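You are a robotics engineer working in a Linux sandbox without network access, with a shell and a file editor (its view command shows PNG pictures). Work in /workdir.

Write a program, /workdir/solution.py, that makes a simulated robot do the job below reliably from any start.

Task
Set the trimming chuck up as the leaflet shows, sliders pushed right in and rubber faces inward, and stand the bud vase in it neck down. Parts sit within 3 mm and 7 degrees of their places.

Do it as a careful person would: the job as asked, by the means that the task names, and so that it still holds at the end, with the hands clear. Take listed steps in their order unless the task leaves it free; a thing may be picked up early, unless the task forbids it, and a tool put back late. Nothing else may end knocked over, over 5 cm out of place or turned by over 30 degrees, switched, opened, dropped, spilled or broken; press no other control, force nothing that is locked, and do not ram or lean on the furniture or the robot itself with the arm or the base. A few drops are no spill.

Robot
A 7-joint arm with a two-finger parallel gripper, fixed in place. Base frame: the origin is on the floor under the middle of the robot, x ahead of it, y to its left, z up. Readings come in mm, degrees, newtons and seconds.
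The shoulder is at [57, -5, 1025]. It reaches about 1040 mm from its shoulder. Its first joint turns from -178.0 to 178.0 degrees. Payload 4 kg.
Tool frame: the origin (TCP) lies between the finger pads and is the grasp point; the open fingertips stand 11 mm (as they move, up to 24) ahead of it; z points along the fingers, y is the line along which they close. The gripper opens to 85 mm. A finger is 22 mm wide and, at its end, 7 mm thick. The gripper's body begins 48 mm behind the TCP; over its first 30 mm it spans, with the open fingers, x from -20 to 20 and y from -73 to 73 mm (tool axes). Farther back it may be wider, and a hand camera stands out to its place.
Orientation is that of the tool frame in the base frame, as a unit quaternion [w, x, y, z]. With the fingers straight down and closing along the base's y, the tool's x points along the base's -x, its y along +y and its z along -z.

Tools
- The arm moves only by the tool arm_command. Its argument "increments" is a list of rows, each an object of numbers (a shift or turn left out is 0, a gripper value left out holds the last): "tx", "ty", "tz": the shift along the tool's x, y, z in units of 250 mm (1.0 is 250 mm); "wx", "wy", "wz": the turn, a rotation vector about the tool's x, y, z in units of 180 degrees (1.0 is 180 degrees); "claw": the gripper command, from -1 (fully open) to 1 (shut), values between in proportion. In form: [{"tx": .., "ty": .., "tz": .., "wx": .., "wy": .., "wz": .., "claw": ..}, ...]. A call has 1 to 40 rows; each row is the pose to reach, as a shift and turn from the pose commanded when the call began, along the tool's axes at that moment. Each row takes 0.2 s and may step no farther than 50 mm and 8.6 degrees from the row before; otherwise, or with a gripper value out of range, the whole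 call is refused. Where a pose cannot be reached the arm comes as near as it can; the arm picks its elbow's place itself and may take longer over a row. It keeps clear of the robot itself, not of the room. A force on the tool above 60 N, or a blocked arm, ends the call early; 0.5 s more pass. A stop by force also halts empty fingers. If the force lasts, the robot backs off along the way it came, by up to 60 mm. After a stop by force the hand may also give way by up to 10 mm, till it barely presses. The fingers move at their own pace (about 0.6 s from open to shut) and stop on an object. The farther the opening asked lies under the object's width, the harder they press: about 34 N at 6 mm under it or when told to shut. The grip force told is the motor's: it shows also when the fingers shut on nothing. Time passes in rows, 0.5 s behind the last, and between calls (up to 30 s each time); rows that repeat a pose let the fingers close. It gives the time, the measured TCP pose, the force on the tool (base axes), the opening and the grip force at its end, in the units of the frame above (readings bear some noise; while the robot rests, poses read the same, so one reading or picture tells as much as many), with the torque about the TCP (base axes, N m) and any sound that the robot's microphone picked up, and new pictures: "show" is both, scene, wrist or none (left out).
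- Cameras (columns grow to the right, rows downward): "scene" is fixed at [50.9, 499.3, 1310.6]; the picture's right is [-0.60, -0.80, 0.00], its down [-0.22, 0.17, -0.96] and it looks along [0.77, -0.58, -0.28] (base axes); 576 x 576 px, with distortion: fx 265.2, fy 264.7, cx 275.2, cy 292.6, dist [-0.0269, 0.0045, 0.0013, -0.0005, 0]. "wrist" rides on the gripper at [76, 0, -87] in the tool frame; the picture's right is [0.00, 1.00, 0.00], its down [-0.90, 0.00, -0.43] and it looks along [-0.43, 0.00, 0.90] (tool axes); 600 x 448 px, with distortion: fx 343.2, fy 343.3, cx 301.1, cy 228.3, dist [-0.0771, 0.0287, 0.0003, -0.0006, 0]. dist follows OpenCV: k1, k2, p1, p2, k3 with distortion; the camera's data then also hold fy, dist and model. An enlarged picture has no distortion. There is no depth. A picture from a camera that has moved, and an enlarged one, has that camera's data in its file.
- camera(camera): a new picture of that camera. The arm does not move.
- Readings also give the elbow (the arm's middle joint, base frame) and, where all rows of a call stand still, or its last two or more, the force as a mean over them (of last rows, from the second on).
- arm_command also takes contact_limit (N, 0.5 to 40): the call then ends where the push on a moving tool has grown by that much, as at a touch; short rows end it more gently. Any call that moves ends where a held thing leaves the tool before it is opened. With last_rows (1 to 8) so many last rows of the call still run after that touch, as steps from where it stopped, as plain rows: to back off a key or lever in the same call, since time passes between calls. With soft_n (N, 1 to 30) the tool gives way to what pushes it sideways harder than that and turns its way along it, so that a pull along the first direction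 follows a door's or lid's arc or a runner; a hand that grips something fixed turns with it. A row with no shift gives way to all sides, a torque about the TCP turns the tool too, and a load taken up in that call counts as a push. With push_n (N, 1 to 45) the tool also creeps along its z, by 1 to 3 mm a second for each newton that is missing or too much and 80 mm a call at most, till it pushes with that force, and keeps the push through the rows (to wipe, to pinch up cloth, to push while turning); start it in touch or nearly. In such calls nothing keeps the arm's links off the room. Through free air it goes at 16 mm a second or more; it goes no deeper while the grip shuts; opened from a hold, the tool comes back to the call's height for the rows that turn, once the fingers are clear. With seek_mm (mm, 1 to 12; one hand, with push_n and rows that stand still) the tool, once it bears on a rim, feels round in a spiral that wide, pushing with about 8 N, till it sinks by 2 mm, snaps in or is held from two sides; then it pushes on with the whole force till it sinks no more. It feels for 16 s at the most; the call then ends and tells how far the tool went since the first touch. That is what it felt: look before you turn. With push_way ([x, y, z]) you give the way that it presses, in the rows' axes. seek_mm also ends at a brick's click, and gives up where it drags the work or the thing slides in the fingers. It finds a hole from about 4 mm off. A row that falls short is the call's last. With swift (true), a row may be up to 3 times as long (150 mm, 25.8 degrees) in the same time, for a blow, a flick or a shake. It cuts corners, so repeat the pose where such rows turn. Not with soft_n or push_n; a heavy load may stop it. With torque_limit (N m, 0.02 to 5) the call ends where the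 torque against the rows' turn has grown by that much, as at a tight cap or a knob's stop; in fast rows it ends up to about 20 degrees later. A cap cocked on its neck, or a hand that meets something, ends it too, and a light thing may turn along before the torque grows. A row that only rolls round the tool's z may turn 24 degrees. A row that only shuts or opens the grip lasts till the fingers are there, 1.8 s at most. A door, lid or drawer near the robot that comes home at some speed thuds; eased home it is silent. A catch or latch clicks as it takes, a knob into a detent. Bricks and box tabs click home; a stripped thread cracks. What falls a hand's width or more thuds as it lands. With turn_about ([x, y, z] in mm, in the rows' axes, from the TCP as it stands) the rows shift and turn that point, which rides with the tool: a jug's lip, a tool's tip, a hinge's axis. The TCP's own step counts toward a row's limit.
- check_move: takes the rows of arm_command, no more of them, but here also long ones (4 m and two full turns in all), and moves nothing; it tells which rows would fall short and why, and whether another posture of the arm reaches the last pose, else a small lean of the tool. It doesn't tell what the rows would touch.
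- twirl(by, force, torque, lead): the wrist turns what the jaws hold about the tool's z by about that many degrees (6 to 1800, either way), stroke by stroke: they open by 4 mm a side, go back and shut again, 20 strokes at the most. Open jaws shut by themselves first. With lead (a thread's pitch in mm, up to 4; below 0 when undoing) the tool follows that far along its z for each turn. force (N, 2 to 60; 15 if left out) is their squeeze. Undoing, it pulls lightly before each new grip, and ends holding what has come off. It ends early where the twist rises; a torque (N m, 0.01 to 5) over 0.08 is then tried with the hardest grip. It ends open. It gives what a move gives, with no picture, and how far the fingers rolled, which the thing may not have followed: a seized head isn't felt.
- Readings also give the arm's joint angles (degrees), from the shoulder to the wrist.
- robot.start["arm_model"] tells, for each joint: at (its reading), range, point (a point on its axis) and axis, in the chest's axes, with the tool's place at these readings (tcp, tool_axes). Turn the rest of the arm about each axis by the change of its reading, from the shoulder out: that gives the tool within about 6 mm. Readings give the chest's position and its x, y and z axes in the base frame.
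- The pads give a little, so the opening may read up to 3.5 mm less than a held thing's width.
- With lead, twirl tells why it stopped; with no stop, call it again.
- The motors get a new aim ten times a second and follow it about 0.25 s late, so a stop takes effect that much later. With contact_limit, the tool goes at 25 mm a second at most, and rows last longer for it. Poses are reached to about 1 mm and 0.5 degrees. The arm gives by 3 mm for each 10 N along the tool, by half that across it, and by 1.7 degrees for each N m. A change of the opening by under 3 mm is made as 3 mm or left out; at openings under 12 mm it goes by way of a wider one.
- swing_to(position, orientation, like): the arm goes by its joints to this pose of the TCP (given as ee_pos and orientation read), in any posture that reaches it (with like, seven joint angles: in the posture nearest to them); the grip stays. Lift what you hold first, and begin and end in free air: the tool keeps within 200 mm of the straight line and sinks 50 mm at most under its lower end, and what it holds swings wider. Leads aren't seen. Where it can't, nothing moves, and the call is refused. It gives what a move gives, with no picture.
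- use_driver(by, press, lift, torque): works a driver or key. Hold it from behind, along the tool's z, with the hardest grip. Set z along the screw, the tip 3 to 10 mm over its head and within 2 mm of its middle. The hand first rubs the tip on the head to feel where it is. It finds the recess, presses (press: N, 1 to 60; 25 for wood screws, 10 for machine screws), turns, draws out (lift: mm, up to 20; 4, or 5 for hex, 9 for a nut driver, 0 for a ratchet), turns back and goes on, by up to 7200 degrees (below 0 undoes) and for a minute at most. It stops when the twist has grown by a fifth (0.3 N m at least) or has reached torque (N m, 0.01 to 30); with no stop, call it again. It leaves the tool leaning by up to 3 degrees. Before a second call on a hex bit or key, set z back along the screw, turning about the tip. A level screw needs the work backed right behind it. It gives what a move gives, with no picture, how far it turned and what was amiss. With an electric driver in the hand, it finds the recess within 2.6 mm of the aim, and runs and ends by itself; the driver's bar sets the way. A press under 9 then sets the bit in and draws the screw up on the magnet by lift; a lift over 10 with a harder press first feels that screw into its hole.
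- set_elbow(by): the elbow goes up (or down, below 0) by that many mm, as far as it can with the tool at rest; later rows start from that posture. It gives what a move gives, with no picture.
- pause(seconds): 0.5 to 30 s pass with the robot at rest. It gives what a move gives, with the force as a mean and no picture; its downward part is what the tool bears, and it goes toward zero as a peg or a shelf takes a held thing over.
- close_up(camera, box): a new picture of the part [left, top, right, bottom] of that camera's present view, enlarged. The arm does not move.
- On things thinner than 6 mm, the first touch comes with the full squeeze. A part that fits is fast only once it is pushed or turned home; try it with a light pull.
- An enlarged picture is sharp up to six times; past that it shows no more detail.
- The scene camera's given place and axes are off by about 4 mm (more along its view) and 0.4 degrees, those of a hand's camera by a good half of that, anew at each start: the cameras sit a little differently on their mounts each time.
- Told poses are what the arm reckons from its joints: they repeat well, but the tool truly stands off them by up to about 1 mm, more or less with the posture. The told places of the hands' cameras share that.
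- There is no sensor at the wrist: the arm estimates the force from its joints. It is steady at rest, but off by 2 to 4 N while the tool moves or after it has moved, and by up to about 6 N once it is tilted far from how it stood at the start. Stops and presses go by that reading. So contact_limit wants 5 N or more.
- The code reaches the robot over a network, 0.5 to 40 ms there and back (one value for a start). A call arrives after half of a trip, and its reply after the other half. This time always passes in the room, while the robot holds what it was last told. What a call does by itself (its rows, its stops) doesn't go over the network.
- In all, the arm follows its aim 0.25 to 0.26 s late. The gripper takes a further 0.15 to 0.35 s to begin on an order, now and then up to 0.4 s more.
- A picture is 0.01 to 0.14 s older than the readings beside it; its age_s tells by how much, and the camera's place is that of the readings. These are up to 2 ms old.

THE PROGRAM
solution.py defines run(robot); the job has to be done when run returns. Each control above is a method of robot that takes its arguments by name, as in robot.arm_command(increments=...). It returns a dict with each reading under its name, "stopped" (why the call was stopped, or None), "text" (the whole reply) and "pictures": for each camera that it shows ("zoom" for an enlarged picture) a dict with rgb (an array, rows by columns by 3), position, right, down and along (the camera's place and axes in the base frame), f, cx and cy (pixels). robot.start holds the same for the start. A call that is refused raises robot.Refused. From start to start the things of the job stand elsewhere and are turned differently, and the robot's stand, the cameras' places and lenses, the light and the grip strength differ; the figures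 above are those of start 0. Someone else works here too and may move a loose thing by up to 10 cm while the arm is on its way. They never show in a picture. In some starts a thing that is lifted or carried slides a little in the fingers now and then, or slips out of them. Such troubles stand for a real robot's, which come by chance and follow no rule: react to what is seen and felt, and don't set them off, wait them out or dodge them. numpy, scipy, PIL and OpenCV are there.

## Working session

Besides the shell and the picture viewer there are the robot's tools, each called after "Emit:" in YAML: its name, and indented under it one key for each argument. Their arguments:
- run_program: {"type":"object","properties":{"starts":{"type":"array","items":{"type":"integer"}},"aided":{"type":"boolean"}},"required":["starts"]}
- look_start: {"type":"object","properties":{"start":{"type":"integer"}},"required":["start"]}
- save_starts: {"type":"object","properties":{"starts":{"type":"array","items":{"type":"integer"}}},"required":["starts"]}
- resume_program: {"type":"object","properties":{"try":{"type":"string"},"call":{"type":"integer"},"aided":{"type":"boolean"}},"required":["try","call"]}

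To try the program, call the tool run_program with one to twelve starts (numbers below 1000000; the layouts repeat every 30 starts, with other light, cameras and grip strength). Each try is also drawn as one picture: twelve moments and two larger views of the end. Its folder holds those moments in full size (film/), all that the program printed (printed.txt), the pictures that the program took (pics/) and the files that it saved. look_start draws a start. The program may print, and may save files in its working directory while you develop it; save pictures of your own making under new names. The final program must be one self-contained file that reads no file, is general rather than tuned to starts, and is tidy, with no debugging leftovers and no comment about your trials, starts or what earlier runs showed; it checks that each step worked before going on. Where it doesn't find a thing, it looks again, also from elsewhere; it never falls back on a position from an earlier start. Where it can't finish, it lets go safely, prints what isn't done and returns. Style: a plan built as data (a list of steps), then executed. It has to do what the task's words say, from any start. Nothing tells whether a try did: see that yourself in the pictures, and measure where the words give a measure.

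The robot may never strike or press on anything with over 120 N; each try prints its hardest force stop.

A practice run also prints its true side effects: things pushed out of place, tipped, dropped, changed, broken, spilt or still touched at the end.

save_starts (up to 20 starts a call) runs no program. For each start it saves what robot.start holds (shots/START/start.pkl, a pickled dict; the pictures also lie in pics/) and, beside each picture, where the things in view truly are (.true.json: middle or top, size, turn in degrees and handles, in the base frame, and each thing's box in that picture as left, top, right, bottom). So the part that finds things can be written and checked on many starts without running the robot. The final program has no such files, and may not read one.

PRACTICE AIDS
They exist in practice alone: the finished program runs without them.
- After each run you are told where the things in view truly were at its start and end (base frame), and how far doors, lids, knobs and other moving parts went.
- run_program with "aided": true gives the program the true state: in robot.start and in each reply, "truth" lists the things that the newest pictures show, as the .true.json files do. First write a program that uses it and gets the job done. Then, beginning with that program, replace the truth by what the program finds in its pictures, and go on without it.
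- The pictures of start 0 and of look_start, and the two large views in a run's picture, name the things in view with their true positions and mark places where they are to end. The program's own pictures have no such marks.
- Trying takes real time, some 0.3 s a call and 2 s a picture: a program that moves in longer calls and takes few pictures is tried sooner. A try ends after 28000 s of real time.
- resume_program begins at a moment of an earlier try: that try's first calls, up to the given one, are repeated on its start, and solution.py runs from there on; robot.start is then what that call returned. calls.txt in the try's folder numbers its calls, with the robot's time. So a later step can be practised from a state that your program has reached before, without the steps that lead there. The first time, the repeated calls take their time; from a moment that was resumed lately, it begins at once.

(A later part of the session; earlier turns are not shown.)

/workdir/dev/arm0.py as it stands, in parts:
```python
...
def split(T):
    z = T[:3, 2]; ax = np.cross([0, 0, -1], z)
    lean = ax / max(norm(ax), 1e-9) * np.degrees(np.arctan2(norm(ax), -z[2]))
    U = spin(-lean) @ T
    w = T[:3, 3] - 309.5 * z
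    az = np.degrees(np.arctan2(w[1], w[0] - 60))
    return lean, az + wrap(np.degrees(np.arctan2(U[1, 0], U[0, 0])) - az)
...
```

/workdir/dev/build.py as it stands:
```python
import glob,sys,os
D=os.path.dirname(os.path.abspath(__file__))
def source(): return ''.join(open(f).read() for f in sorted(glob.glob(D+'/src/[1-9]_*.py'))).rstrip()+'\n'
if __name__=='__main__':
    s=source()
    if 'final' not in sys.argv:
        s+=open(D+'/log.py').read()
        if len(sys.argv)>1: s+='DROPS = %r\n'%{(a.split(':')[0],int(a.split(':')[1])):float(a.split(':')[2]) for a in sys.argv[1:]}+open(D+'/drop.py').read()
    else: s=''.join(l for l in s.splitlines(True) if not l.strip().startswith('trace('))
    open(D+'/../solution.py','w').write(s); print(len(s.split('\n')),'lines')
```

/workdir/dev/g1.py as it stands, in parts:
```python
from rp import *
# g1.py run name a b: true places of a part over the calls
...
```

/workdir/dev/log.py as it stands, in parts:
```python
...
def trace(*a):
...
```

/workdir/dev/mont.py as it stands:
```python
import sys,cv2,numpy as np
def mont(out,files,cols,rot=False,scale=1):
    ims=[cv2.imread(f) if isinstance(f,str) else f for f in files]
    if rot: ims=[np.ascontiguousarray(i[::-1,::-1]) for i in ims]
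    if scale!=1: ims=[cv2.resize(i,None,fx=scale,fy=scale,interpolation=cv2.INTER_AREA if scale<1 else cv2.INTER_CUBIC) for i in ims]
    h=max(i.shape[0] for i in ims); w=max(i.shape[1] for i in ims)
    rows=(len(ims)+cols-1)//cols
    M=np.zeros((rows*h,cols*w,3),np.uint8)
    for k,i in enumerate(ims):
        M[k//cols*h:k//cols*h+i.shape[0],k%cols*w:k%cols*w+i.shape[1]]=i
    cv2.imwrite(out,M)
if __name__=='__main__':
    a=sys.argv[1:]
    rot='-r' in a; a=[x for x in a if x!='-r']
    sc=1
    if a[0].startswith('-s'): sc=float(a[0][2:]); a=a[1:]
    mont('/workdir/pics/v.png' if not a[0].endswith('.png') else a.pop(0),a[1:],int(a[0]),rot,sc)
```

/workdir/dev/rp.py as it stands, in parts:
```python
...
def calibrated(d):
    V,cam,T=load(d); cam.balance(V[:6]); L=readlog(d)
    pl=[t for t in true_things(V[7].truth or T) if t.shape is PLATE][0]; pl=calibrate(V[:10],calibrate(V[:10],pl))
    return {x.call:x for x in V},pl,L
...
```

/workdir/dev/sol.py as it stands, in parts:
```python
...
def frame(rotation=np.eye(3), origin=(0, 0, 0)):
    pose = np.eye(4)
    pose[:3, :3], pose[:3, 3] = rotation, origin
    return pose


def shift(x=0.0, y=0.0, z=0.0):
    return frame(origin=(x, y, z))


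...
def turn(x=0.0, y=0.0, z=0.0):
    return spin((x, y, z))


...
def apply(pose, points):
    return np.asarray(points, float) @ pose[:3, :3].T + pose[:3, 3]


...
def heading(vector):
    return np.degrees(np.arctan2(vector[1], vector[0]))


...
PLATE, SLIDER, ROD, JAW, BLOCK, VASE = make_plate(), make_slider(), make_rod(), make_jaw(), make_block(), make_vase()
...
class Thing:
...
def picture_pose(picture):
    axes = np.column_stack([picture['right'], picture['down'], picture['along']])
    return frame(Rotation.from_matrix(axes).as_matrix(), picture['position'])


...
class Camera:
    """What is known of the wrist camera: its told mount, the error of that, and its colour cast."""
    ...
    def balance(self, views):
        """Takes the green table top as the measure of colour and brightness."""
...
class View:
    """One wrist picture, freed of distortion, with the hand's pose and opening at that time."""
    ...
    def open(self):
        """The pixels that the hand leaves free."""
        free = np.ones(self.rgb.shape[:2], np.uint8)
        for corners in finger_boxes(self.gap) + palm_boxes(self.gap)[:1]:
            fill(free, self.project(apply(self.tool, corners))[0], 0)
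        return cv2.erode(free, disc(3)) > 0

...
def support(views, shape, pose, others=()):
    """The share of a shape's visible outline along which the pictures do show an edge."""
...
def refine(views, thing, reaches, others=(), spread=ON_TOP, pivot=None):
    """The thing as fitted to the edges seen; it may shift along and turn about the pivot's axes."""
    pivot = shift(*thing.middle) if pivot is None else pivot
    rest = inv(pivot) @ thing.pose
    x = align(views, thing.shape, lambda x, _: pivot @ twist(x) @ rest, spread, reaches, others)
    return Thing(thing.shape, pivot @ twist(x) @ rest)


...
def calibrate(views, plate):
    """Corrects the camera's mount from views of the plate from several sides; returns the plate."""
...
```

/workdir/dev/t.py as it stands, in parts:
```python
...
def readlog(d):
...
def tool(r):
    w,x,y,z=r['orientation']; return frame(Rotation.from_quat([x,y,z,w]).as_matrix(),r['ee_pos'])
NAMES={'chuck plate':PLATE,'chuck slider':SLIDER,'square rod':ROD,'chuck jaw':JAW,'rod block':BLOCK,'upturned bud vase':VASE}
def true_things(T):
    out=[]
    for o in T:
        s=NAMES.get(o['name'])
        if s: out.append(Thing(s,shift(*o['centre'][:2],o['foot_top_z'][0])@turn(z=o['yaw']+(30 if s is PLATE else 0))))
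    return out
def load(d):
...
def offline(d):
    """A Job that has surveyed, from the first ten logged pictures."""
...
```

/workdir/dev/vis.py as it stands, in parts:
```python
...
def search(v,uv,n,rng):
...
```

View /workdir/pics/a.png

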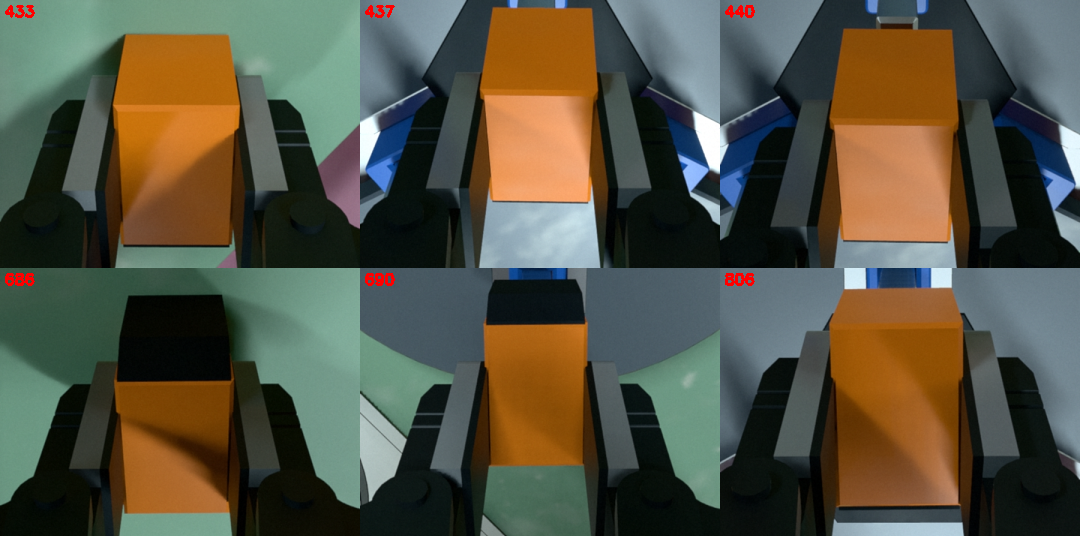

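```bash
cd /workdir; grep -H " hold " runs/0{19,2,3}*/trace.txt | awk '{print}' | python3 -c "
import sys,re,collections
C=collections.Counter(); rows=[]
for l in sys.stdin:
    m=re.match(r'runs/(\S+)/trace.txt:\s*(\d+) hold (\S+) \[(\S+) (\S+) (\S+)\] (\S+) (\w+)(.*)',l)
    if not m: continue
    t=re.search(r't(\d+)/(\d+)',l); C[m[8]]+=1
    if t and (3<=int(t[2])<170 or int(t[1])>=2 or abs(float(m[6]))>5): print(l.strip()[5:].replace('/trace.txt',''))
print(C)
" | cut -c1-130 | head -120
```

```text
019_start21:157 hold 0.94 [0.3 0.5 0.4] -2.15 jaw-true[0.1 0.0 0.4] t2/0
019_start24:185 hold 0.99 [0.2 -1.2 0.2] -1.44 jaw-true[0.0 -0.6 -0.0] t2/1
020_start0:160 hold 0.80 [-1.1 -0.9 1.6] 2.64 slider-true[0.4 -0.5 3.7] t3/1
020_start0:281 hold 0.78 [-0.0 0.2 -2.4] -0.00 rod-true[1.5 -1.3 -3.2] t1/4
020_start0:284 hold 0.72 [-1.3 0.6 -3.4] 2.37 rod-true[2.5 -0.1 -6.2] t2/5
020_start0:289 hold 0.71 [-0.0 -0.6 0.6] -0.00 rod-true[2.0 0.1 -5.6] t0/8
020_start0:294 hold 0.69 [-0.0 0.1 -0.1] -0.01 rod-true[2.1 0.5 -5.7] t0/8
020_start0:299 hold 0.59 [-0.0 -0.1 -0.2] -0.00 rod-true[2.4 0.3 -6.0] t0/7
020_start0:304 hold 0.78 [-0.0 0.2 0.1] 0.00 rod-true[2.2 0.9 -6.5] t0/7
020_start0:309 hold 0.90 [0.8 -0.1 0.3] -1.56 rod-true[1.3 -0.1 -6.3] t1/8
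020_start0:314 hold 0.64 [1.0 -0.7 1.0] -2.10 rod-true[0.2 -1.2 -5.6] t2/6
020_start0:319 hold 0.50 [0.0 -1.1 -0.8] -0.00 rod-true[-0.7 0.2 -5.9] t0/4
021_start0: 75 hold 0.83 [-0.8 -1.1 1.7] 1.90 slider-true[0.3 0.3 2.8] t2/0
021_start22:699 hold 0.92 [-0.1 0.6 -8.3] -0.00 jaw-true[-0.3 -1.6 -2.7] t0/1
021_start22:755 hold 0.61 [0.2 0.1 -2.1] -1.99 jaw-true[-0.0 0.9 -1.1] t2/8
026_start0: 75 hold 0.82 [-1.0 -0.7 1.5] 2.26 slider-true[0.0 -0.1 3.3] t2/0
027_start0: 75 hold 0.84 [-0.9 -1.1 1.6] 2.44 slider-true[0.1 -0.1 3.3] t3/1
027_start5:331 hold 0.85 [1.2 0.3 -2.5] -2.72 rod-true[1.3 -0.1 -3.3] t2/5
027_start5:336 hold 0.85 [0.1 0.2 -0.7] -0.01 rod-true[1.8 -0.5 -3.1] t0/7
027_start5:341 hold 0.86 [0.0 -0.4 -0.4] 0.02 rod-true[1.4 -0.7 -4.6] t0/7
027_start5:346 hold 0.84 [0.0 0.0 0.5] 0.00 rod-true[2.0 -0.3 -3.1] t0/7
027_start5:351 hold 0.85 [0.1 -0.0 -0.1] -0.00 rod-true[1.2 -0.1 -3.3] t0/7
030_start21:550 hold 0.93 [0.3 1.1 0.5] -2.00 jaw-true[0.5 0.8 0.3] t2/0
032_start10:351 hold 0.81 [-0.1 0.4 -6.3] -0.01 jaw-true[0.3 -0.0 -0.4] t0/3
032_start10:354 hold 0.90 [-0.1 0.0 0.5] -0.01 jaw-true[-0.1 -0.3 -0.1] t0/3
032_start2:118 hold 0.88 [-1.0 0.6 0.7] 2.25 slider-true[-0.7 0.3 1.3] t2/0
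032_start4:437 hold 0.71 [-0.0 0.6 -10.7] 0.01 jaw-true[0.0 0.2 0.6] t0/10
032_start4:440 hold 0.83 [0.0 -0.1 0.1] 0.00 jaw-true[-0.9 -0.1 1.0] t0/10
032_start4:445 hold 0.82 [0.0 -0.1 -0.1] -0.00 jaw-true[-0.6 -0.5 0.6] t0/11
032_start4:450 hold 0.83 [-0.0 0.2 0.2] 0.00 jaw-true[-0.4 0.3 0.7] t0/10
032_start4:455 hold 0.81 [-0.1 0.2 -0.4] 0.01 jaw-true[-0.3 -0.4 0.2] t0/10
032_start4:460 hold 0.83 [-0.0 -0.2 0.0] 0.00 jaw-true[0.1 -0.4 0.9] t0/10
032_start4:465 hold 0.83 [-0.0 0.0 0.2] 0.00 jaw-true[-0.4 -0.4 0.7] t0/10
032_start4:470 hold 0.82 [-0.1 -0.1 -0.3] 0.01 jaw-true[-0.6 0.3 0.0] t0/10
032_start4:475 hold 0.83 [-0.0 -0.1 0.2] 0.01 jaw-true[-0.3 0.1 0.4] t0/10
032_start4:690 hold 0.58 [0.1 -1.2 -7.8] -0.01 jaw-true[1.4 -0.1 6.2] t0/13
032_start4:693 hold 0.67 [0.0 -0.1 -1.0] -0.00 jaw-true[0.6 -0.1 5.8] t0/13
032_start4:698 hold 0.65 [0.0 -0.1 -0.5] -0.00 jaw-true[1.4 0.4 5.1] t0/14
032_start4:703 hold 0.69 [0.0 0.2 -0.4] -0.00 jaw-true[0.8 -0.1 4.7] t0/13
032_start4:708 hold 0.67 [0.0 0.1 0.9] -0.00 jaw-true[1.4 0.2 5.2] t0/13
032_start4:713 hold 0.67 [0.0 -0.2 -0.5] -0.00 jaw-true[1.1 0.7 4.6] t0/13
032_start4:718 hold 0.65 [0.0 0.1 -0.1] -0.00 jaw-true[1.4 0.1 4.9] t0/13
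032_start4:723 hold 0.66 [-0.0 -0.1 -0.7] -0.00 jaw-true[1.7 0.3 4.1] t0/13
032_start4:728 hold 0.67 [-0.1 0.4 -3.5] 0.01 jaw-true[1.4 0.1 0.9] t0/13
032_start6:119 hold 0.85 [-0.2 -0.0 -2.0] -0.01 slider-true[-1.8 0.6 -1.6] t0/3
032_start8: 37 hold 0.99 [-0.8 0.1 -0.8] 2.02 slider-true[0.7 -0.8 0.4] t2/2
Counter({'rod': 139, 'slider': 126, 'jaw': 119, 'vase': 30})
```

```bash
cd /workdir; cat dev/rp.py | head -40; cat > dev/h3.py <<'EOF'
from t import *
import re
# collects the pictures of held parts, with the pose in which each was gripped
sol.VERB=False
out=[]
for d in sys.argv[1:]:
    lines=open(d+'/trace.txt').read().split('\n'); L=readlog(d)
    try: job,V,T=offline(d)
    except Exception as e: print(d,'skip',repr(e)); continue
    cam=job.arm.camera; byc={v.call:v for v in V}; held=None
    for l in lines:
        m=re.match(r'\s*(\d+) (ref|hold) .* (slider|rod|jaw|vase)-true',l)
        if not m: continue
        n=int(m[1]); v=byc[n]; name={'slider':'chuck slider','rod':'square rod','jaw':'chuck jaw','vase':'upturned bud vase'}[m[3]]
        Ts=[o for o in v.truth or [] if o['name']==name]
        if not Ts: 
            if m[2]=='ref': held=None
            continue
        o=min(Ts,key=lambda o:norm(o['centre']-v.tool[:3,3])); shape=NAMES[name]
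        if m[2]=='ref':
            held=None
            if o['tilt']>3: continue
            yaw=o['yaw']; close=heading(v.tool[:3,1]); yaw+=(close-yaw+45)%90-45
            th=Thing(shape,shift(*o['centre'])@turn(z=yaw)@shift(*-shape.middle))
            th=refine([v],th,(3,1.5,.7),(),(1.5,1.5,.5,.1,.1,.2))
            held=inv(v.tool)@th.pose; first=True
        elif held is not None:
            v.__dict__.pop('masks',None); v.rgb=v.rgb.astype(np.float16)
            out.append((os.path.basename(d),n,shape.name,held,v,o,first)); first=False
    print(d,len(out),flush=True)
pickle.dump(out,open('/tmp/holds.pkl','wb'))
EOF
export OMP_NUM_THREADS=1 OPENBLAS_NUM_THREADS=1; time python3 dev/h3.py runs/019_start2{1,4} runs/020_start0 runs/021_start22 runs/027_start5 runs/030_start21 runs/032_*
```

```text
from t import *
def calibrated(d):
    V,cam,T=load(d); cam.balance(V[:6]); L=readlog(d)
    pl=[t for t in true_things(V[7].truth or T) if t.shape is PLATE][0]; pl=calibrate(V[:10],calibrate(V[:10],pl))
    return {x.call:x for x in V},pl,L
def truth_at(v,shape): return [t for t in true_things(v.truth) if t.shape is shape]
runs/019_start21 skip AttributeError("type object 'R' has no attribute 'arm_command'")
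runs/019_start24 skip AttributeError("type object 'R' has no attribute 'set_elbow'")
runs/020_start0 skip AttributeError("type object 'R' has no attribute 'arm_command'")
runs/021_start22 skip AttributeError("type object 'R' has no attribute 'arm_command'")
runs/027_start5 skip AttributeError("type object 'R' has no attribute 'arm_command'")
runs/030_start21 skip AttributeError("type object 'R' has no attribute 'arm_command'")
runs/032_start10 skip AttributeError("type object 'R' has no attribute 'set_elbow'")
runs/032_start2 skip AttributeError("type object 'R' has no attribute 'set_elbow'")
runs/032_start4 skip AttributeError("type object 'R' has no attribute 'swing_to'")
runs/032_start6 skip AttributeError("type object 'R' has no attribute 'arm_command'")
runs/032_start8 skip AttributeError("type object 'R' has no attribute 'set_elbow'")
runs/032_start9 skip AttributeError("type object 'R' has no attribute 'set_elbow'")
real	1m26.085s
user	1m29.806s
sys	0m6.276s
```

```bash
cd /workdir; python3 - <<'EOF'
s=open('dev/h3.py').read()
s=s.replace("""    try: job,V,T=offline(d)
    except Exception as e: print(d,'skip',repr(e)); continue
    cam=job.arm.camera; byc={v.call:v for v in V}; held=None""","""    byc,pl,L=calibrated(d); held=None""").replace("from t import *","from rp import *").replace("; L=readlog(d)\n","\n")
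open('dev/h3.py','w').write(s)
EOF
export OMP_NUM_THREADS=1 OPENBLAS_NUM_THREADS=1; time python3 dev/h3.py runs/019_start2{1,4} runs/020_start0 runs/021_start22 runs/027_start5 runs/030_start21 runs/032_*
```

```text
runs/019_start21 10
runs/019_start24 25
runs/020_start0 38
runs/021_start22 49bash:  8621 Killed                     python3 dev/h3.py runs/019_start2{1,4} runs/020_start0 runs/021_start22 runs/027_start5 runs/030_start21 runs/032_*

real	1m53.180s
user	0m19.726s
sys	0m42.032s
```

```bash
cd /workdir; free -m; cat > dev/h3.py <<'EOF'
from t import *
import re
# collects the pictures of held parts, with the pose in which each was gripped
sol.VERB=False
os.makedirs('/tmp/holds',exist_ok=True)
def entries(d):
    with open(d+'/log.pkl','rb') as f:
        while True:
            try: yield pickle.load(f)
            except (EOFError,pickle.UnpicklingError): return
for d in sys.argv[1:]:
    want={}
    for l in open(d+'/trace.txt'):
        m=re.match(r'\s*(\d+) (ref|hold) .* (slider|rod|jaw|vase)-true',l)
        if m: want[int(m[1])]=(m[2],{'slider':'chuck slider','rod':'square rod','jaw':'chuck jaw','vase':'upturned bud vase'}[m[3]])
    V=[]; out=[]; held=None
    for i,(n,kw,r) in enumerate(entries(d)):
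        if i==0:
            p=r['pictures']['wrist']; cam=Camera(inv(tool(r))@picture_pose(p))
        if 'ee_pos' in r: last=r
        if n not in('camera','close_up') or (len(V)>=10 and i not in want): continue
        p=dict(r['pictures']['wrist' if n=='camera' else 'zoom']); raw=dict(p); p['rgb']=cv2.imdecode(p['rgb'],1)
        v=View(p,tool(last),last['finger_gap'],cam); v.truth=r.get('truth')
        if len(V)<10:
            V.append(v)
            if len(V)==10:
                cam.balance(V[:6]); pl=[t for t in true_things(V[7].truth) if t.shape is PLATE][0]; calibrate(V,calibrate(V,pl))
            continue
        kind,name=want[i]; Ts=[o for o in v.truth or [] if o['name']==name]
        if kind=='ref': held=None
        if not Ts: continue
        o=min(Ts,key=lambda o:norm(o['centre']-v.tool[:3,3])); shape=NAMES[name]
        if kind=='ref':
            if o['tilt']>3: continue
            yaw=o['yaw']; close=heading(v.tool[:3,1]); yaw+=(close-yaw+45)%90-45
            th=Thing(shape,shift(*o['centre'])@turn(z=yaw)@shift(*-shape.middle))
            th=refine([v],th,(3,1.5,.7),(),(1.5,1.5,.5,.1,.1,.2))
            held=inv(v.tool)@th.pose; first=True
        elif held is not None:
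            out.append((os.path.basename(d),i,shape.name,held,(raw,v.tool,v.gap,cam),o,first)); first=False
    print(d,len(out),flush=True)
    pickle.dump(out,open('/tmp/holds/'+os.path.basename(d)+'.pkl','wb'))
EOF
export OMP_NUM_THREADS=1 OPENBLAS_NUM_THREADS=1; time python3 dev/h3.py runs/019_start* runs/020_start0 runs/021_start22 runs/027_start5 runs/030_start21 runs/032_*
```

```text
               total        used        free      shared  buff/cache   available
Mem:            3984         249        3832          13          54        3735
Swap:              0           0           0
runs/019_start16 10
runs/019_start17 10
runs/019_start18 10
runs/019_start19 10
runs/019_start20 11
runs/019_start21 10
runs/019_start22 10
runs/019_start23 10
runs/019_start24 15
runs/019_start25 10
runs/019_start26 10
runs/019_start27 10
runs/020_start0 13
runs/021_start22 11
runs/027_start5 4
runs/030_start21 10
runs/032_start10 10
runs/032_start2 11
runs/032_start4 28
runs/032_start6 9
runs/032_start8 9
runs/032_start9 9
real	0m40.546s
user	0m39.005s
sys	0m1.257s
```

```bash
cd /workdir; cat > dev/h4.py <<'EOF'
from t import *
sol.VERB=False
SH={s.name:s for s in (SLIDER,ROD,JAW,VASE)}
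def cases(pat='*'):
    for f in sorted(glob.glob('/tmp/holds/'+pat+'.pkl')):
        for d,n,name,held,(raw,tl,gap,cam),o,first in pickle.load(open(f,'rb')):
            p=dict(raw); p['rgb']=cv2.imdecode(p['rgb'],1)
            yield d,n,Thing(SH[name],tl@held),View(p,tl,gap,cam),o,first
def pivot_of(tl):
    level=np.cross(tl[:3,1],(0,0,1)); level/=norm(level)
    return frame(np.c_[level,tl[:3,1],np.cross(level,tl[:3,1])],apply(tl,(0,0,12)))
if __name__=='__main__':
    R=[]
    for d,n,start,v,o,first in cases():
        pv=pivot_of(v.tool); row=[]
        for tilt in (-15,-10,-5,0,5,10,15):
            best=None
            for down in (0,4,8,12):
                g=Thing(start.shape,shift(z=-down)@pv@turn(y=tilt)@inv(pv)@start.pose)
                f=refine([v],g,(3,1.5,.7),(),(1.5 if tilt else .2,1,4,.1,.1,.2),pv); s=support([v],f.shape,f.pose)
                if best is None or s>best[0]: best=s,(f.middle-start.middle)@pv[:3,:3],f.middle-o['centre']
            row.append(best)
        k=np.argmax([r[0] for r in row])
        R.append((d,n,start.shape.name,o['tilt'],row,(o['centre']-start.middle)@pv[:3,:3]))
        if k!=3 or o['tilt']>2.5: print(d,n,start.shape.name,'true',o['tilt'],R[-1][-1].round(1),np.array([r[0] for r in row]),(k-3)*5,row[k][1].round(1),row[3][1].round(1),flush=True)
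    pickle.dump(R,open('/tmp/h4.pkl','wb'))
EOF
export OMP_NUM_THREADS=1 OPENBLAS_NUM_THREADS=1; time python3 dev/h4.py
```

```text
019_start16 74 slider true 0 [-0.5 -0.7  0.5] [0.68 0.65 0.66 0.56 0.87 0.86 0.84] 5 [0.2 0.3 0.4] [ 0.3  0.2 -2.3]
019_start18 106 slider true 0 [-1.9  0.3  0.4] [0.82 0.72 0.77 0.81 0.72 0.63 0.63] -15 [ 4.7  0.3 -0.2] [0.2 0.3 0.7]
019_start19 141 jaw true 0 [ 0.3 -0.9  0. ] [0.69 0.83 0.86 0.88 0.89 0.9  0.83] 10 [ 1.6 -0.6 -0.2] [ 0.1 -0.6  0.4]
019_start20 121 rod true 0 [-0.6  0.9  0. ] [0.71 0.79 0.9  0.87 0.85 0.9  0.94] 15 [-4.7  0.8 -2.9] [-0.   0.6 -0.2]
019_start20 126 rod true 1 [-0.7  0.5  0.5] [0.78 0.75 0.88 0.87 0.87 0.92 0.89] 10 [-1.1  0.4 -4. ] [-0.   0.4 -0.2]
019_start21 74 slider true 0 [ 0.6  1.4 -0.5] [0.95 0.69 0.74 0.86 0.77 0.67 0.67] -15 [ 5.9  0.5 -2.1] [0.3 0.6 0.5]
019_start21 125 rod true 0 [-0.8  0.1 -0. ] [0.76 0.82 0.86 0.92 0.94 0.93 0.84] 5 [ 0.6 -0.1 -3.7] [ 0.  -0.1 -0.5]
019_start24 185 jaw true 1 [ 0.6 -0.7 -0.9] [0.75 0.88 0.88 0.88 0.86 0.91 0.86] 10 [ 1.6 -1.3 -1.2] [ 0.  -1.3 -0.3]
019_start26 74 slider true 0 [ 0.1 -0.4 -0.5] [0.92 0.68 0.76 0.9  0.75 0.71 0.72] -15 [ 5.8  0.1 -0.4] [0.5 0.2 1.4]
019_start26 109 rod true 0 [-0.8 -0.  -0.7] [0.86 0.89 0.95 0.95 1.   0.95 0.95] 5 [-3.5 -0.4 -0.5] [-0.  -0.5 -1. ]
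019_start27 74 slider true 0 [-1.1 -0.1 -0.6] [0.92 0.7  0.8  0.89 0.74 0.66 0.7 ] -15 [ 5.   0.  -0.1] [ 0.3 -0.   1.2]
019_start27 125 rod true 0 [-1.8  0.4 -0. ] [0.75 0.75 0.86 0.89 0.92 0.89 0.88] 5 [ 0.4  0.1 -2.8] [-0.   0.1 -0. ]
020_start0 160 slider true 1 [-0.5 -0.8 -1.6] [0.77 0.87 0.83 0.79 0.72 0.52 0.64] -10 [ 2.8 -0.9  2.6] [-0.3 -0.9  1.3]
020_start0 281 rod true 4 [ 0.  -1.6 -0.3] [0.54 0.63 0.77 0.79 0.77 0.79 0.74] 0 [ 0.   0.4 -3.6] [ 0.   0.4 -3.6]
020_start0 284 rod true 5 [ 0.3 -1.2 -0.6] [0.59 0.42 0.69 0.74 0.79 0.72 0.79] 5 [-3.4  1.1 -4.7] [-0.   0.7 -5.6]
020_start0 289 rod true 8 [ 0.4 -1.3 -0.7] [0.55 0.75 0.89 0.79 0.72 0.74 0.74] -5 [ 2.7 -0.1 -4.3] [ 0.   0.3 -3.4]
020_start0 294 rod true 8 [ 0.8 -1.1 -0.7] [0.53 0.72 0.87 0.73 0.62 0.66 0.69] -5 [ 2.2  0.  -2.6] [-0.   0.2 -5.2]
020_start0 299 rod true 7 [ 0.6 -1.6 -0.6] [0.61 0.63 0.8  0.47 0.55 0.46 0.63] -5 [ 1.8  0.1 -2. ] [-0.  -0.5 -5.6]
020_start0 304 rod true 7 [ 1.  -0.9  0. ] [0.64 0.66 0.66 0.7  0.82 0.88 0.89] 15 [-5.9  0.2 -8.7] [-0.   0.5 -9.1]
020_start0 309 rod true 8 [ 0.5 -0.8  0.1] [0.72 0.72 0.7  0.89 0.78 0.89 0.86] 0 [-0.1  0.3 -5.4] [-0.1  0.3 -5.4]
020_start0 314 rod true 6 [-0.1 -1.   0.5] [0.9  0.87 0.66 0.54 0.59 0.51 0.8 ] -15 [6.7 0.8 1.5] [-0.  -0.2 -5.2]
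020_start0 319 rod true 4 [ 0.5 -0.7 -0.1] [0.59 0.93 0.62 0.53 0.52 0.62 0.7 ] -10 [ 4.4  0.5 -1.3] [-0.  -1.2 -2.8]
021_start22 755 jaw true 8 [-0.6  0.1 -1.2] [0.66 0.94 0.91 0.59 0.53 0.57 0.56] -10 [-0.1  0.1  0.2] [ 0.  -0.1 -2.8]
030_start21 477 rod true 0 [-0.9  0.4  0.5] [0.71 0.75 0.84 0.88 0.9  0.95 0.9 ] 10 [-1.4 -0.4 -3.3] [-0.  -0.3  0.2]
032_start10 112 slider true 1 [-0.  -0.8 -0.8] [0.92 0.68 0.75 0.82 0.83 0.69 0.72] -15 [ 4.5 -0.1 -0.1] [-0.2 -0.2  0.7]
032_start10 351 jaw true 3 [-0.3  0.6 -5.8] [0.68 0.7  0.87 0.85 0.81 0.82 0.78] -5 [-1.1  0.2 -4.5] [-0.2  0.4 -6.2]
032_start10 354 jaw true 3 [ 0.   0.4 -5.6] [0.66 0.78 0.9  0.89 0.81 0.82 0.78] -5 [-1.1  0.3 -4.5] [-0.2  0.3 -5.7]
032_start2 118 slider true 0 [-1.6  0.1 -0.2] [0.81 0.92 0.92 0.82 0.77 0.82 0.77] -10 [2.8 0.6 0.9] [-0.2  0.6  0.7]
032_start2 334 jaw true 0 [ 1.5 -0.5 -0.2] [0.88 0.81 0.79 0.77 0.78 0.83 0.95] 15 [-1.7  0.4  6.3] [-0.   0.1 -1.7]
032_start4 437 jaw true 10 [  0.2   0.7 -11.4] [0.66 0.78 0.83 0.82 0.86 1.   0.87] 10 [  0.3   0.7 -10.6] [  0.1   0.6 -11.2]
032_start4 440 jaw true 10 [ -0.6   1.2 -11.7] [0.65 0.79 0.83 0.84 0.88 1.   0.83] 10 [ 0.2  0.6 -9.9] [ -0.    0.5 -10.5]
032_start4 445 jaw true 11 [ -0.7   0.7 -11.4] [0.65 0.78 0.81 0.82 0.86 1.   0.84] 10 [ 0.1  0.5 -9.8] [ -0.    0.4 -10.5]
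032_start4 450 jaw true 10 [  0.    1.1 -11.3] [0.66 0.8  0.83 0.82 0.86 1.   0.85] 10 [  0.4   0.7 -10.4] [ -0.    0.6 -10.5]
032_start4 455 jaw true 10 [ -0.6   0.8 -11.3] [0.66 0.81 0.83 0.81 0.86 1.   0.85] 10 [  0.    1.  -10.5] [ -0.1   0.8 -11. ]
032_start4 460 jaw true 10 [ -0.4   0.3 -11.9] [0.66 0.81 0.83 0.82 0.87 1.   0.87] 10 [  0.4   0.8 -11. ] [  0.    0.6 -11.5]
032_start4 465 jaw true 10 [ -0.7   0.7 -11.5] [0.66 0.81 0.84 0.83 0.87 1.   0.85] 10 [-0.1  0.8 -9.7] [  0.    0.6 -11.3]
032_start4 470 jaw true 10 [ -0.3   1.2 -11.1] [0.66 0.81 0.84 0.81 0.87 1.   0.86] 10 [ -0.1   0.7 -10.6] [ -0.1   0.6 -11.6]
032_start4 475 jaw true 10 [ -0.2   0.7 -11.3] [0.66 0.79 0.85 0.83 0.88 1.   0.88] 10 [  0.2   0.5 -10.8] [ -0.1   0.4 -11. ]
032_start4 690 jaw true 13 [ -0.    0.  -15.2] [0.77 0.77 0.67 0.69 0.77 0.78 0.73] 10 [  0.7  -1.1 -12.9] [  0.   -1.1 -13.4]
032_start4 693 jaw true 13 [  0.4  -0.7 -15.8] [0.77 0.79 0.67 0.65 0.77 0.71 0.67] -10 [  0.8  -1.3 -14.7] [  0.   -1.2 -13.8]
032_start4 698 jaw true 14 [ -0.4  -0.4 -15.6] [0.77 0.76 0.66 0.63 0.77 0.7  0.66] -15 [  0.   -1.4 -13.8] [  0.   -1.3 -14.1]
032_start4 703 jaw true 13 [  0.4  -0.5 -15.7] [0.83 0.76 0.67 0.65 0.78 0.71 0.67] -15 [ -0.   -1.3 -14.1] [ 0.  -1.1 -9.3]
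032_start4 708 jaw true 13 [ -0.1  -0.1 -15.3] [0.8  0.75 0.67 0.66 0.77 0.76 0.69] -15 [  0.2  -1.2 -13.5] [  0.   -1.  -13.7]
032_start4 713 jaw true 13 [ -0.4  -0.8 -15.2] [0.85 0.76 0.68 0.66 0.75 0.71 0.75] -15 [  0.1  -1.3 -13.7] [ -0.   -1.2 -13.9]
032_start4 718 jaw true 13 [ -0.1  -0.  -15.5] [0.86 0.76 0.71 0.65 0.79 0.73 0.7 ] -15 [  0.1  -1.2 -13.8] [ -0.   -1.  -14.1]
032_start4 723 jaw true 13 [ -0.4   0.  -15.4] [0.84 0.76 0.69 0.66 0.77 0.79 0.71] -15 [ -0.1  -1.3 -13.9] [ -0.   -1.1 -14.4]
032_start4 728 jaw true 13 [ -0.1   0.3 -15.7] [0.88 0.76 0.67 0.72 0.75 0.78 0.74] -15 [  0.1  -0.9 -13.8] [ -0.   -0.8 -14. ]
032_start6 119 slider true 3 [-1.  -1.3 -1.4] [0.56 0.67 0.88 0.86 0.71 0.73 0.79] -5 [-1.3 -0.  -0.4] [-0.1 -0.  -2.2]
032_start9 318 jaw true 2 [-1.4 -0.3 -1. ] [0.74 0.71 0.73 0.94 0.95 0.74 0.73] 5 [-0.7 -0.3  0.6] [-0.2 -0.1  0.2]
032_start9 334 jaw true 0 [0.3 0.6 0.3] [0.85 0.78 0.91 0.9  0.72 0.78 0.85] -5 [ 1.7  0.7 -1.2] [0.3 0.6 1.9]
real	1m40.893s
user	1m39.782s
sys	0m0.078s
```

```bash
cd /workdir; cat > dev/h5.py <<'EOF'
from h4 import *
for d,n,start,v,o,first in cases():
    if not first and o['tilt']<3: continue
    pv=pivot_of(v.tool); row=[]
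    for tilt in (-12,-7,0,7,12):
        best=None
        for down in (0,3,6,9,12,15):
            c=shift(*start.middle-(0,0,down))@frame(pv[:3,:3])
            g=Thing(start.shape,c@turn(y=tilt)@inv(c)@shift(z=-down)@start.pose)
            f=refine([v],g,(3,1.5,.7),(),(.2,1,4,.1,1 if tilt else .1,.2),c); s=support([v],f.shape,f.pose)-0.01*norm(f.middle-start.middle)
            if best is None or s>best[0]: best=s,(f.middle-start.middle)@pv[:3,:3]
        row.append(best)
    S=np.array([r[0] for r in row]); k=S.argmax()
    if S[k]>S[2]+0.04 or o['tilt']>2.5 or S[2]<0.7: print(d,n,start.shape.name,'true',o['tilt'],((o['centre']-start.middle)@pv[:3,:3]).round(1),S,'gain %.2f'%(S[k]-S[2]),row[k][1].round(1),row[2][1].round(1),flush=True)
EOF
export OMP_NUM_THREADS=1 OPENBLAS_NUM_THREADS=1; time python3 dev/h5.py; python3 - <<'EOF'
import glob,re,collections
C=collections.Counter()
for f in sorted(glob.glob('/workdir/runs/0[123]*/trace.txt')):
    if f<'/workdir/runs/019': continue
    seq=[];step=''
    for l in open(f):
        if ' STEP ' in l or 'TROUBLE' in l:
            if len(seq)>1: print(f.split('/')[-2],step[:22],seq)
            if seq: C[len(seq)]+=1
            seq=[]
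            if ' STEP ' in l: step=l.split('STEP ')[1].strip()
        m=re.search(r'lowered (\w+) \[\S+ \S+ (\S+)\]',l)
        if m: seq.append(float(m[2]))
print(C)
EOF
```

```text
019_start16 74 slider true 0 [-0.5 -0.7  0.5] [0.47 0.49 0.55 0.87 0.82] gain 0.32 [0.1 0.3 0.1] [ 0.3  0.2 -2.3]
019_start21 200 vase true 0 [ 0.1  0.6 -0.4] [0.27 0.56 0.84 0.91 0.58] gain 0.07 [-0.   0.3 -0.9] [ 0.   0.2 -0.3]
019_start22 189 vase true 0 [-0.6  0.8  1. ] [0.3  0.62 0.82 0.89 0.52] gain 0.07 [-0.   0.2 -0.3] [0.1 0.2 0.3]
020_start0 160 slider true 1 [-0.5 -0.8 -1.6] [0.55 0.82 0.77 0.63 0.46] gain 0.05 [ 0.4 -0.9  4.3] [-0.3 -0.9  1.3]
020_start0 281 rod true 4 [ 0.  -1.6 -0.3] [0.61 0.5  0.75 0.65 0.74] gain 0.00 [-0.   0.4 -3.5] [-0.   0.4 -3.5]
020_start0 284 rod true 5 [ 0.3 -1.2 -0.6] [0.63 0.56 0.68 0.71 0.61] gain 0.03 [-0.   0.8  1.8] [-0.   0.8 -5.7]
020_start0 289 rod true 8 [ 0.4 -1.3 -0.7] [0.7  0.75 0.75 0.72 0.73] gain 0.00 [-0.   0.3 -3.4] [-0.   0.3 -3.4]
020_start0 294 rod true 8 [ 0.8 -1.1 -0.7] [0.67 0.77 0.68 0.67 0.52] gain 0.09 [0.  0.1 3.4] [-0.   0.2 -5.1]
020_start0 299 rod true 7 [ 0.6 -1.6 -0.6] [0.4  0.59 0.41 0.51 0.58] gain 0.18 [ 0.  -0.1  2.8] [-0.  -0.5 -5.6]
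020_start0 304 rod true 7 [ 1.  -0.9  0. ] [0.62 0.6  0.63 0.75 0.77] gain 0.14 [-0.   0.3 -0.1] [-0.   0.5 -9. ]
020_start0 309 rod true 8 [ 0.5 -0.8  0.1] [0.66 0.61 0.84 0.79 0.8 ] gain 0.00 [-0.1  0.3 -5.4] [-0.1  0.3 -5.4]
020_start0 314 rod true 6 [-0.1 -1.   0.5] [0.48 0.55 0.51 0.65 0.71] gain 0.20 [-0.   0.6  0.3] [ 0.  -0.1 -5.2]
020_start0 319 rod true 4 [ 0.5 -0.7 -0.1] [0.32 0.58 0.49 0.45 0.59] gain 0.10 [ 0.   0.7 -4.1] [-0.  -1.2 -2.8]
021_start22 755 jaw true 8 [-0.6  0.1 -1.2] [0.87 0.86 0.55 0.47 0.43] gain 0.32 [ 0.   0.1 -1.3] [ 0.  -0.1 -2.7]
030_start21 670 vase true 1 [-0.2  0.7  0.3] [0.33 0.56 0.79 0.85 0.54] gain 0.06 [-0.  -0.4 -0.3] [ 0.  -0.4  0.4]
032_start10 351 jaw true 3 [-0.3  0.6 -5.8] [0.56 0.67 0.79 0.76 0.78] gain 0.00 [-0.2  0.4 -6.2] [-0.2  0.4 -6.2]
032_start10 354 jaw true 3 [ 0.   0.4 -5.6] [0.58 0.67 0.84 0.76 0.78] gain 0.00 [-0.1  0.4 -6. ] [-0.1  0.4 -6. ]
032_start2 118 slider true 0 [-1.6  0.1 -0.2] [0.59 0.75 0.81 0.93 0.61] gain 0.12 [-0.8  0.6  0.2] [-0.2  0.6  0.8]
032_start2 334 jaw true 0 [ 1.5 -0.5 -0.2] [0.56 0.78 0.76 0.8  0.81] gain 0.06 [-0.1  0.2 -0.8] [-0.1  0.1 -1.5]
032_start2 391 vase true 0 [-1.1  0.1 -0.7] [0.35 0.6  0.81 0.93 0.54] gain 0.12 [-0.   0.1 -0.5] [0.1 0.1 0.1]
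032_start4 437 jaw true 10 [  0.2   0.7 -11.4] [0.55 0.63 0.71 0.89 0.9 ] gain 0.19 [  0.    0.7 -10.3] [ -0.    0.6 -10.7]
032_start4 440 jaw true 10 [ -0.6   1.2 -11.7] [0.58 0.66 0.73 0.89 0.9 ] gain 0.17 [  0.1   0.6 -10.1] [ -0.    0.5 -10.5]
032_start4 445 jaw true 11 [ -0.7   0.7 -11.4] [0.58 0.63 0.71 0.89 0.9 ] gain 0.18 [  0.    0.5 -10.1] [ -0.    0.4 -10.5]
032_start4 450 jaw true 10 [  0.    1.1 -11.3] [0.58 0.64 0.72 0.89 0.9 ] gain 0.17 [  0.    0.8 -10.1] [ -0.    0.6 -10.5]
032_start4 455 jaw true 10 [ -0.6   0.8 -11.3] [0.58 0.63 0.7  0.89 0.89] gain 0.19 [ -0.    1.  -10.5] [ -0.1   0.8 -11. ]
032_start4 460 jaw true 10 [ -0.4   0.3 -11.9] [0.56 0.63 0.71 0.89 0.89] gain 0.18 [  0.    0.8 -10.6] [ -0.1   0.6 -11. ]
032_start4 465 jaw true 10 [ -0.7   0.7 -11.5] [0.57 0.63 0.72 0.89 0.9 ] gain 0.18 [  0.    0.8 -10.5] [ -0.    0.7 -10.9]
032_start4 470 jaw true 10 [ -0.3   1.2 -11.1] [0.56 0.63 0.7  0.89 0.89] gain 0.19 [ -0.    0.7 -10.7] [ -0.1   0.6 -11.2]
032_start4 475 jaw true 10 [ -0.2   0.7 -11.3] [0.56 0.64 0.72 0.89 0.89] gain 0.18 [  0.    0.5 -10.6] [ -0.1   0.4 -11. ]
032_start4 690 jaw true 13 [ -0.    0.  -15.2] [0.77 0.58 0.55 0.64 0.73] gain 0.21 [  0.2  -1.3 -13. ] [  0.   -1.1 -13.4]
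032_start4 693 jaw true 13 [  0.4  -0.7 -15.8] [0.77 0.59 0.54 0.64 0.64] gain 0.23 [  0.2  -1.3 -13.7] [ 0.1 -1.2 -8.4]
032_start4 698 jaw true 14 [ -0.4  -0.4 -15.6] [0.77 0.58 0.53 0.66 0.64] gain 0.24 [  0.1  -1.4 -13.3] [ 0.1 -1.3 -8.9]
032_start4 703 jaw true 13 [  0.4  -0.5 -15.7] [0.77 0.6  0.55 0.66 0.63] gain 0.22 [  0.1  -1.3 -14.3] [ 0.1 -1.1 -9.3]
032_start4 708 jaw true 13 [ -0.1  -0.1 -15.3] [0.78 0.6  0.54 0.67 0.68] gain 0.24 [  0.2  -1.2 -13.6] [ 0.1 -1.  -8.3]
032_start4 713 jaw true 13 [ -0.4  -0.8 -15.2] [0.77 0.58 0.54 0.65 0.67] gain 0.24 [  0.1  -1.3 -13.8] [ 0.1 -1.2 -8.7]
032_start4 718 jaw true 13 [ -0.1  -0.  -15.5] [0.78 0.6  0.54 0.66 0.69] gain 0.24 [  0.1  -1.2 -13.9] [ 0.1 -1.1 -8.8]
032_start4 723 jaw true 13 [ -0.4   0.  -15.4] [0.77 0.61 0.56 0.66 0.7 ] gain 0.21 [  0.1  -1.3 -14.3] [ 0.  -1.1 -9.4]
032_start4 728 jaw true 13 [ -0.1   0.3 -15.7] [0.77 0.56 0.58 0.66 0.68] gain 0.19 [  0.1  -0.9 -13.8] [ -0.   -0.8 -14. ]
032_start4 894 vase true 0 [-0.8  0.5 -0.8] [0.41 0.6  0.74 0.83 0.54] gain 0.08 [-0.1  0.4 -1.1] [-0.   0.4 -0.6]
032_start6 119 slider true 3 [-1.  -1.3 -1.4] [0.72 0.9  0.84 0.65 0.73] gain 0.06 [-0.2 -0.  -1.6] [-0.1 -0.  -2.2]
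032_start8 408 vase true 0 [-0.7 -0.3  0.7] [0.28 0.6  0.78 0.87 0.54] gain 0.10 [-0.   0.1 -0.6] [0.1 0.1 0. ]
032_start9 435 vase true 0 [-0.8  0.1  0.1] [0.32 0.58 0.81 0.86 0.56] gain 0.04 [-0.   0.1 -0.6] [ 0.1  0.1 -0.1]
019_start20 stand a rod in slider  [19.4, -0.9]
019_start24 put a jaw on rod 3, ru [15.8, 15.1, 15.6, 16.1, 15.7, -0.1]
020_start0 stand a rod in slider  [17.9, 18.5, 18.1, 16.1, 16.0, 15.8, 16.8, 15.6]
020_start16 stand a rod in slider  [18.7, 18.9, -0.7]
021_start0 stand a rod in slider  [20.0, -0.1]
023_start3 stand a rod in slider  [18.8, 18.8, 17.1, 18.5, -1.0]
027_start5 stand a rod in slider  [15.5, 14.9, 14.8, 15.3, 5.5]
032_start2 stand a rod in slider  [17.5, -0.9]
032_start4 put a jaw on rod 1, ru [7.3, -14.9, -14.7, -14.7, -14.5, -14.2, -15.1, -14.2]
032_start4 put a jaw on rod 1, ru [20.8, 20.2, 19.8, 12.4, 30.3, 22.3, 21.6, 18.1]
032_start6 stand a rod in slider  [14.2, -1.4]
Counter({1: 329, 2: 4, 8: 3, 5: 2, 6: 1, 3: 1})
real	1m45.355s
user	1m44.376s
sys	0m0.055s
```

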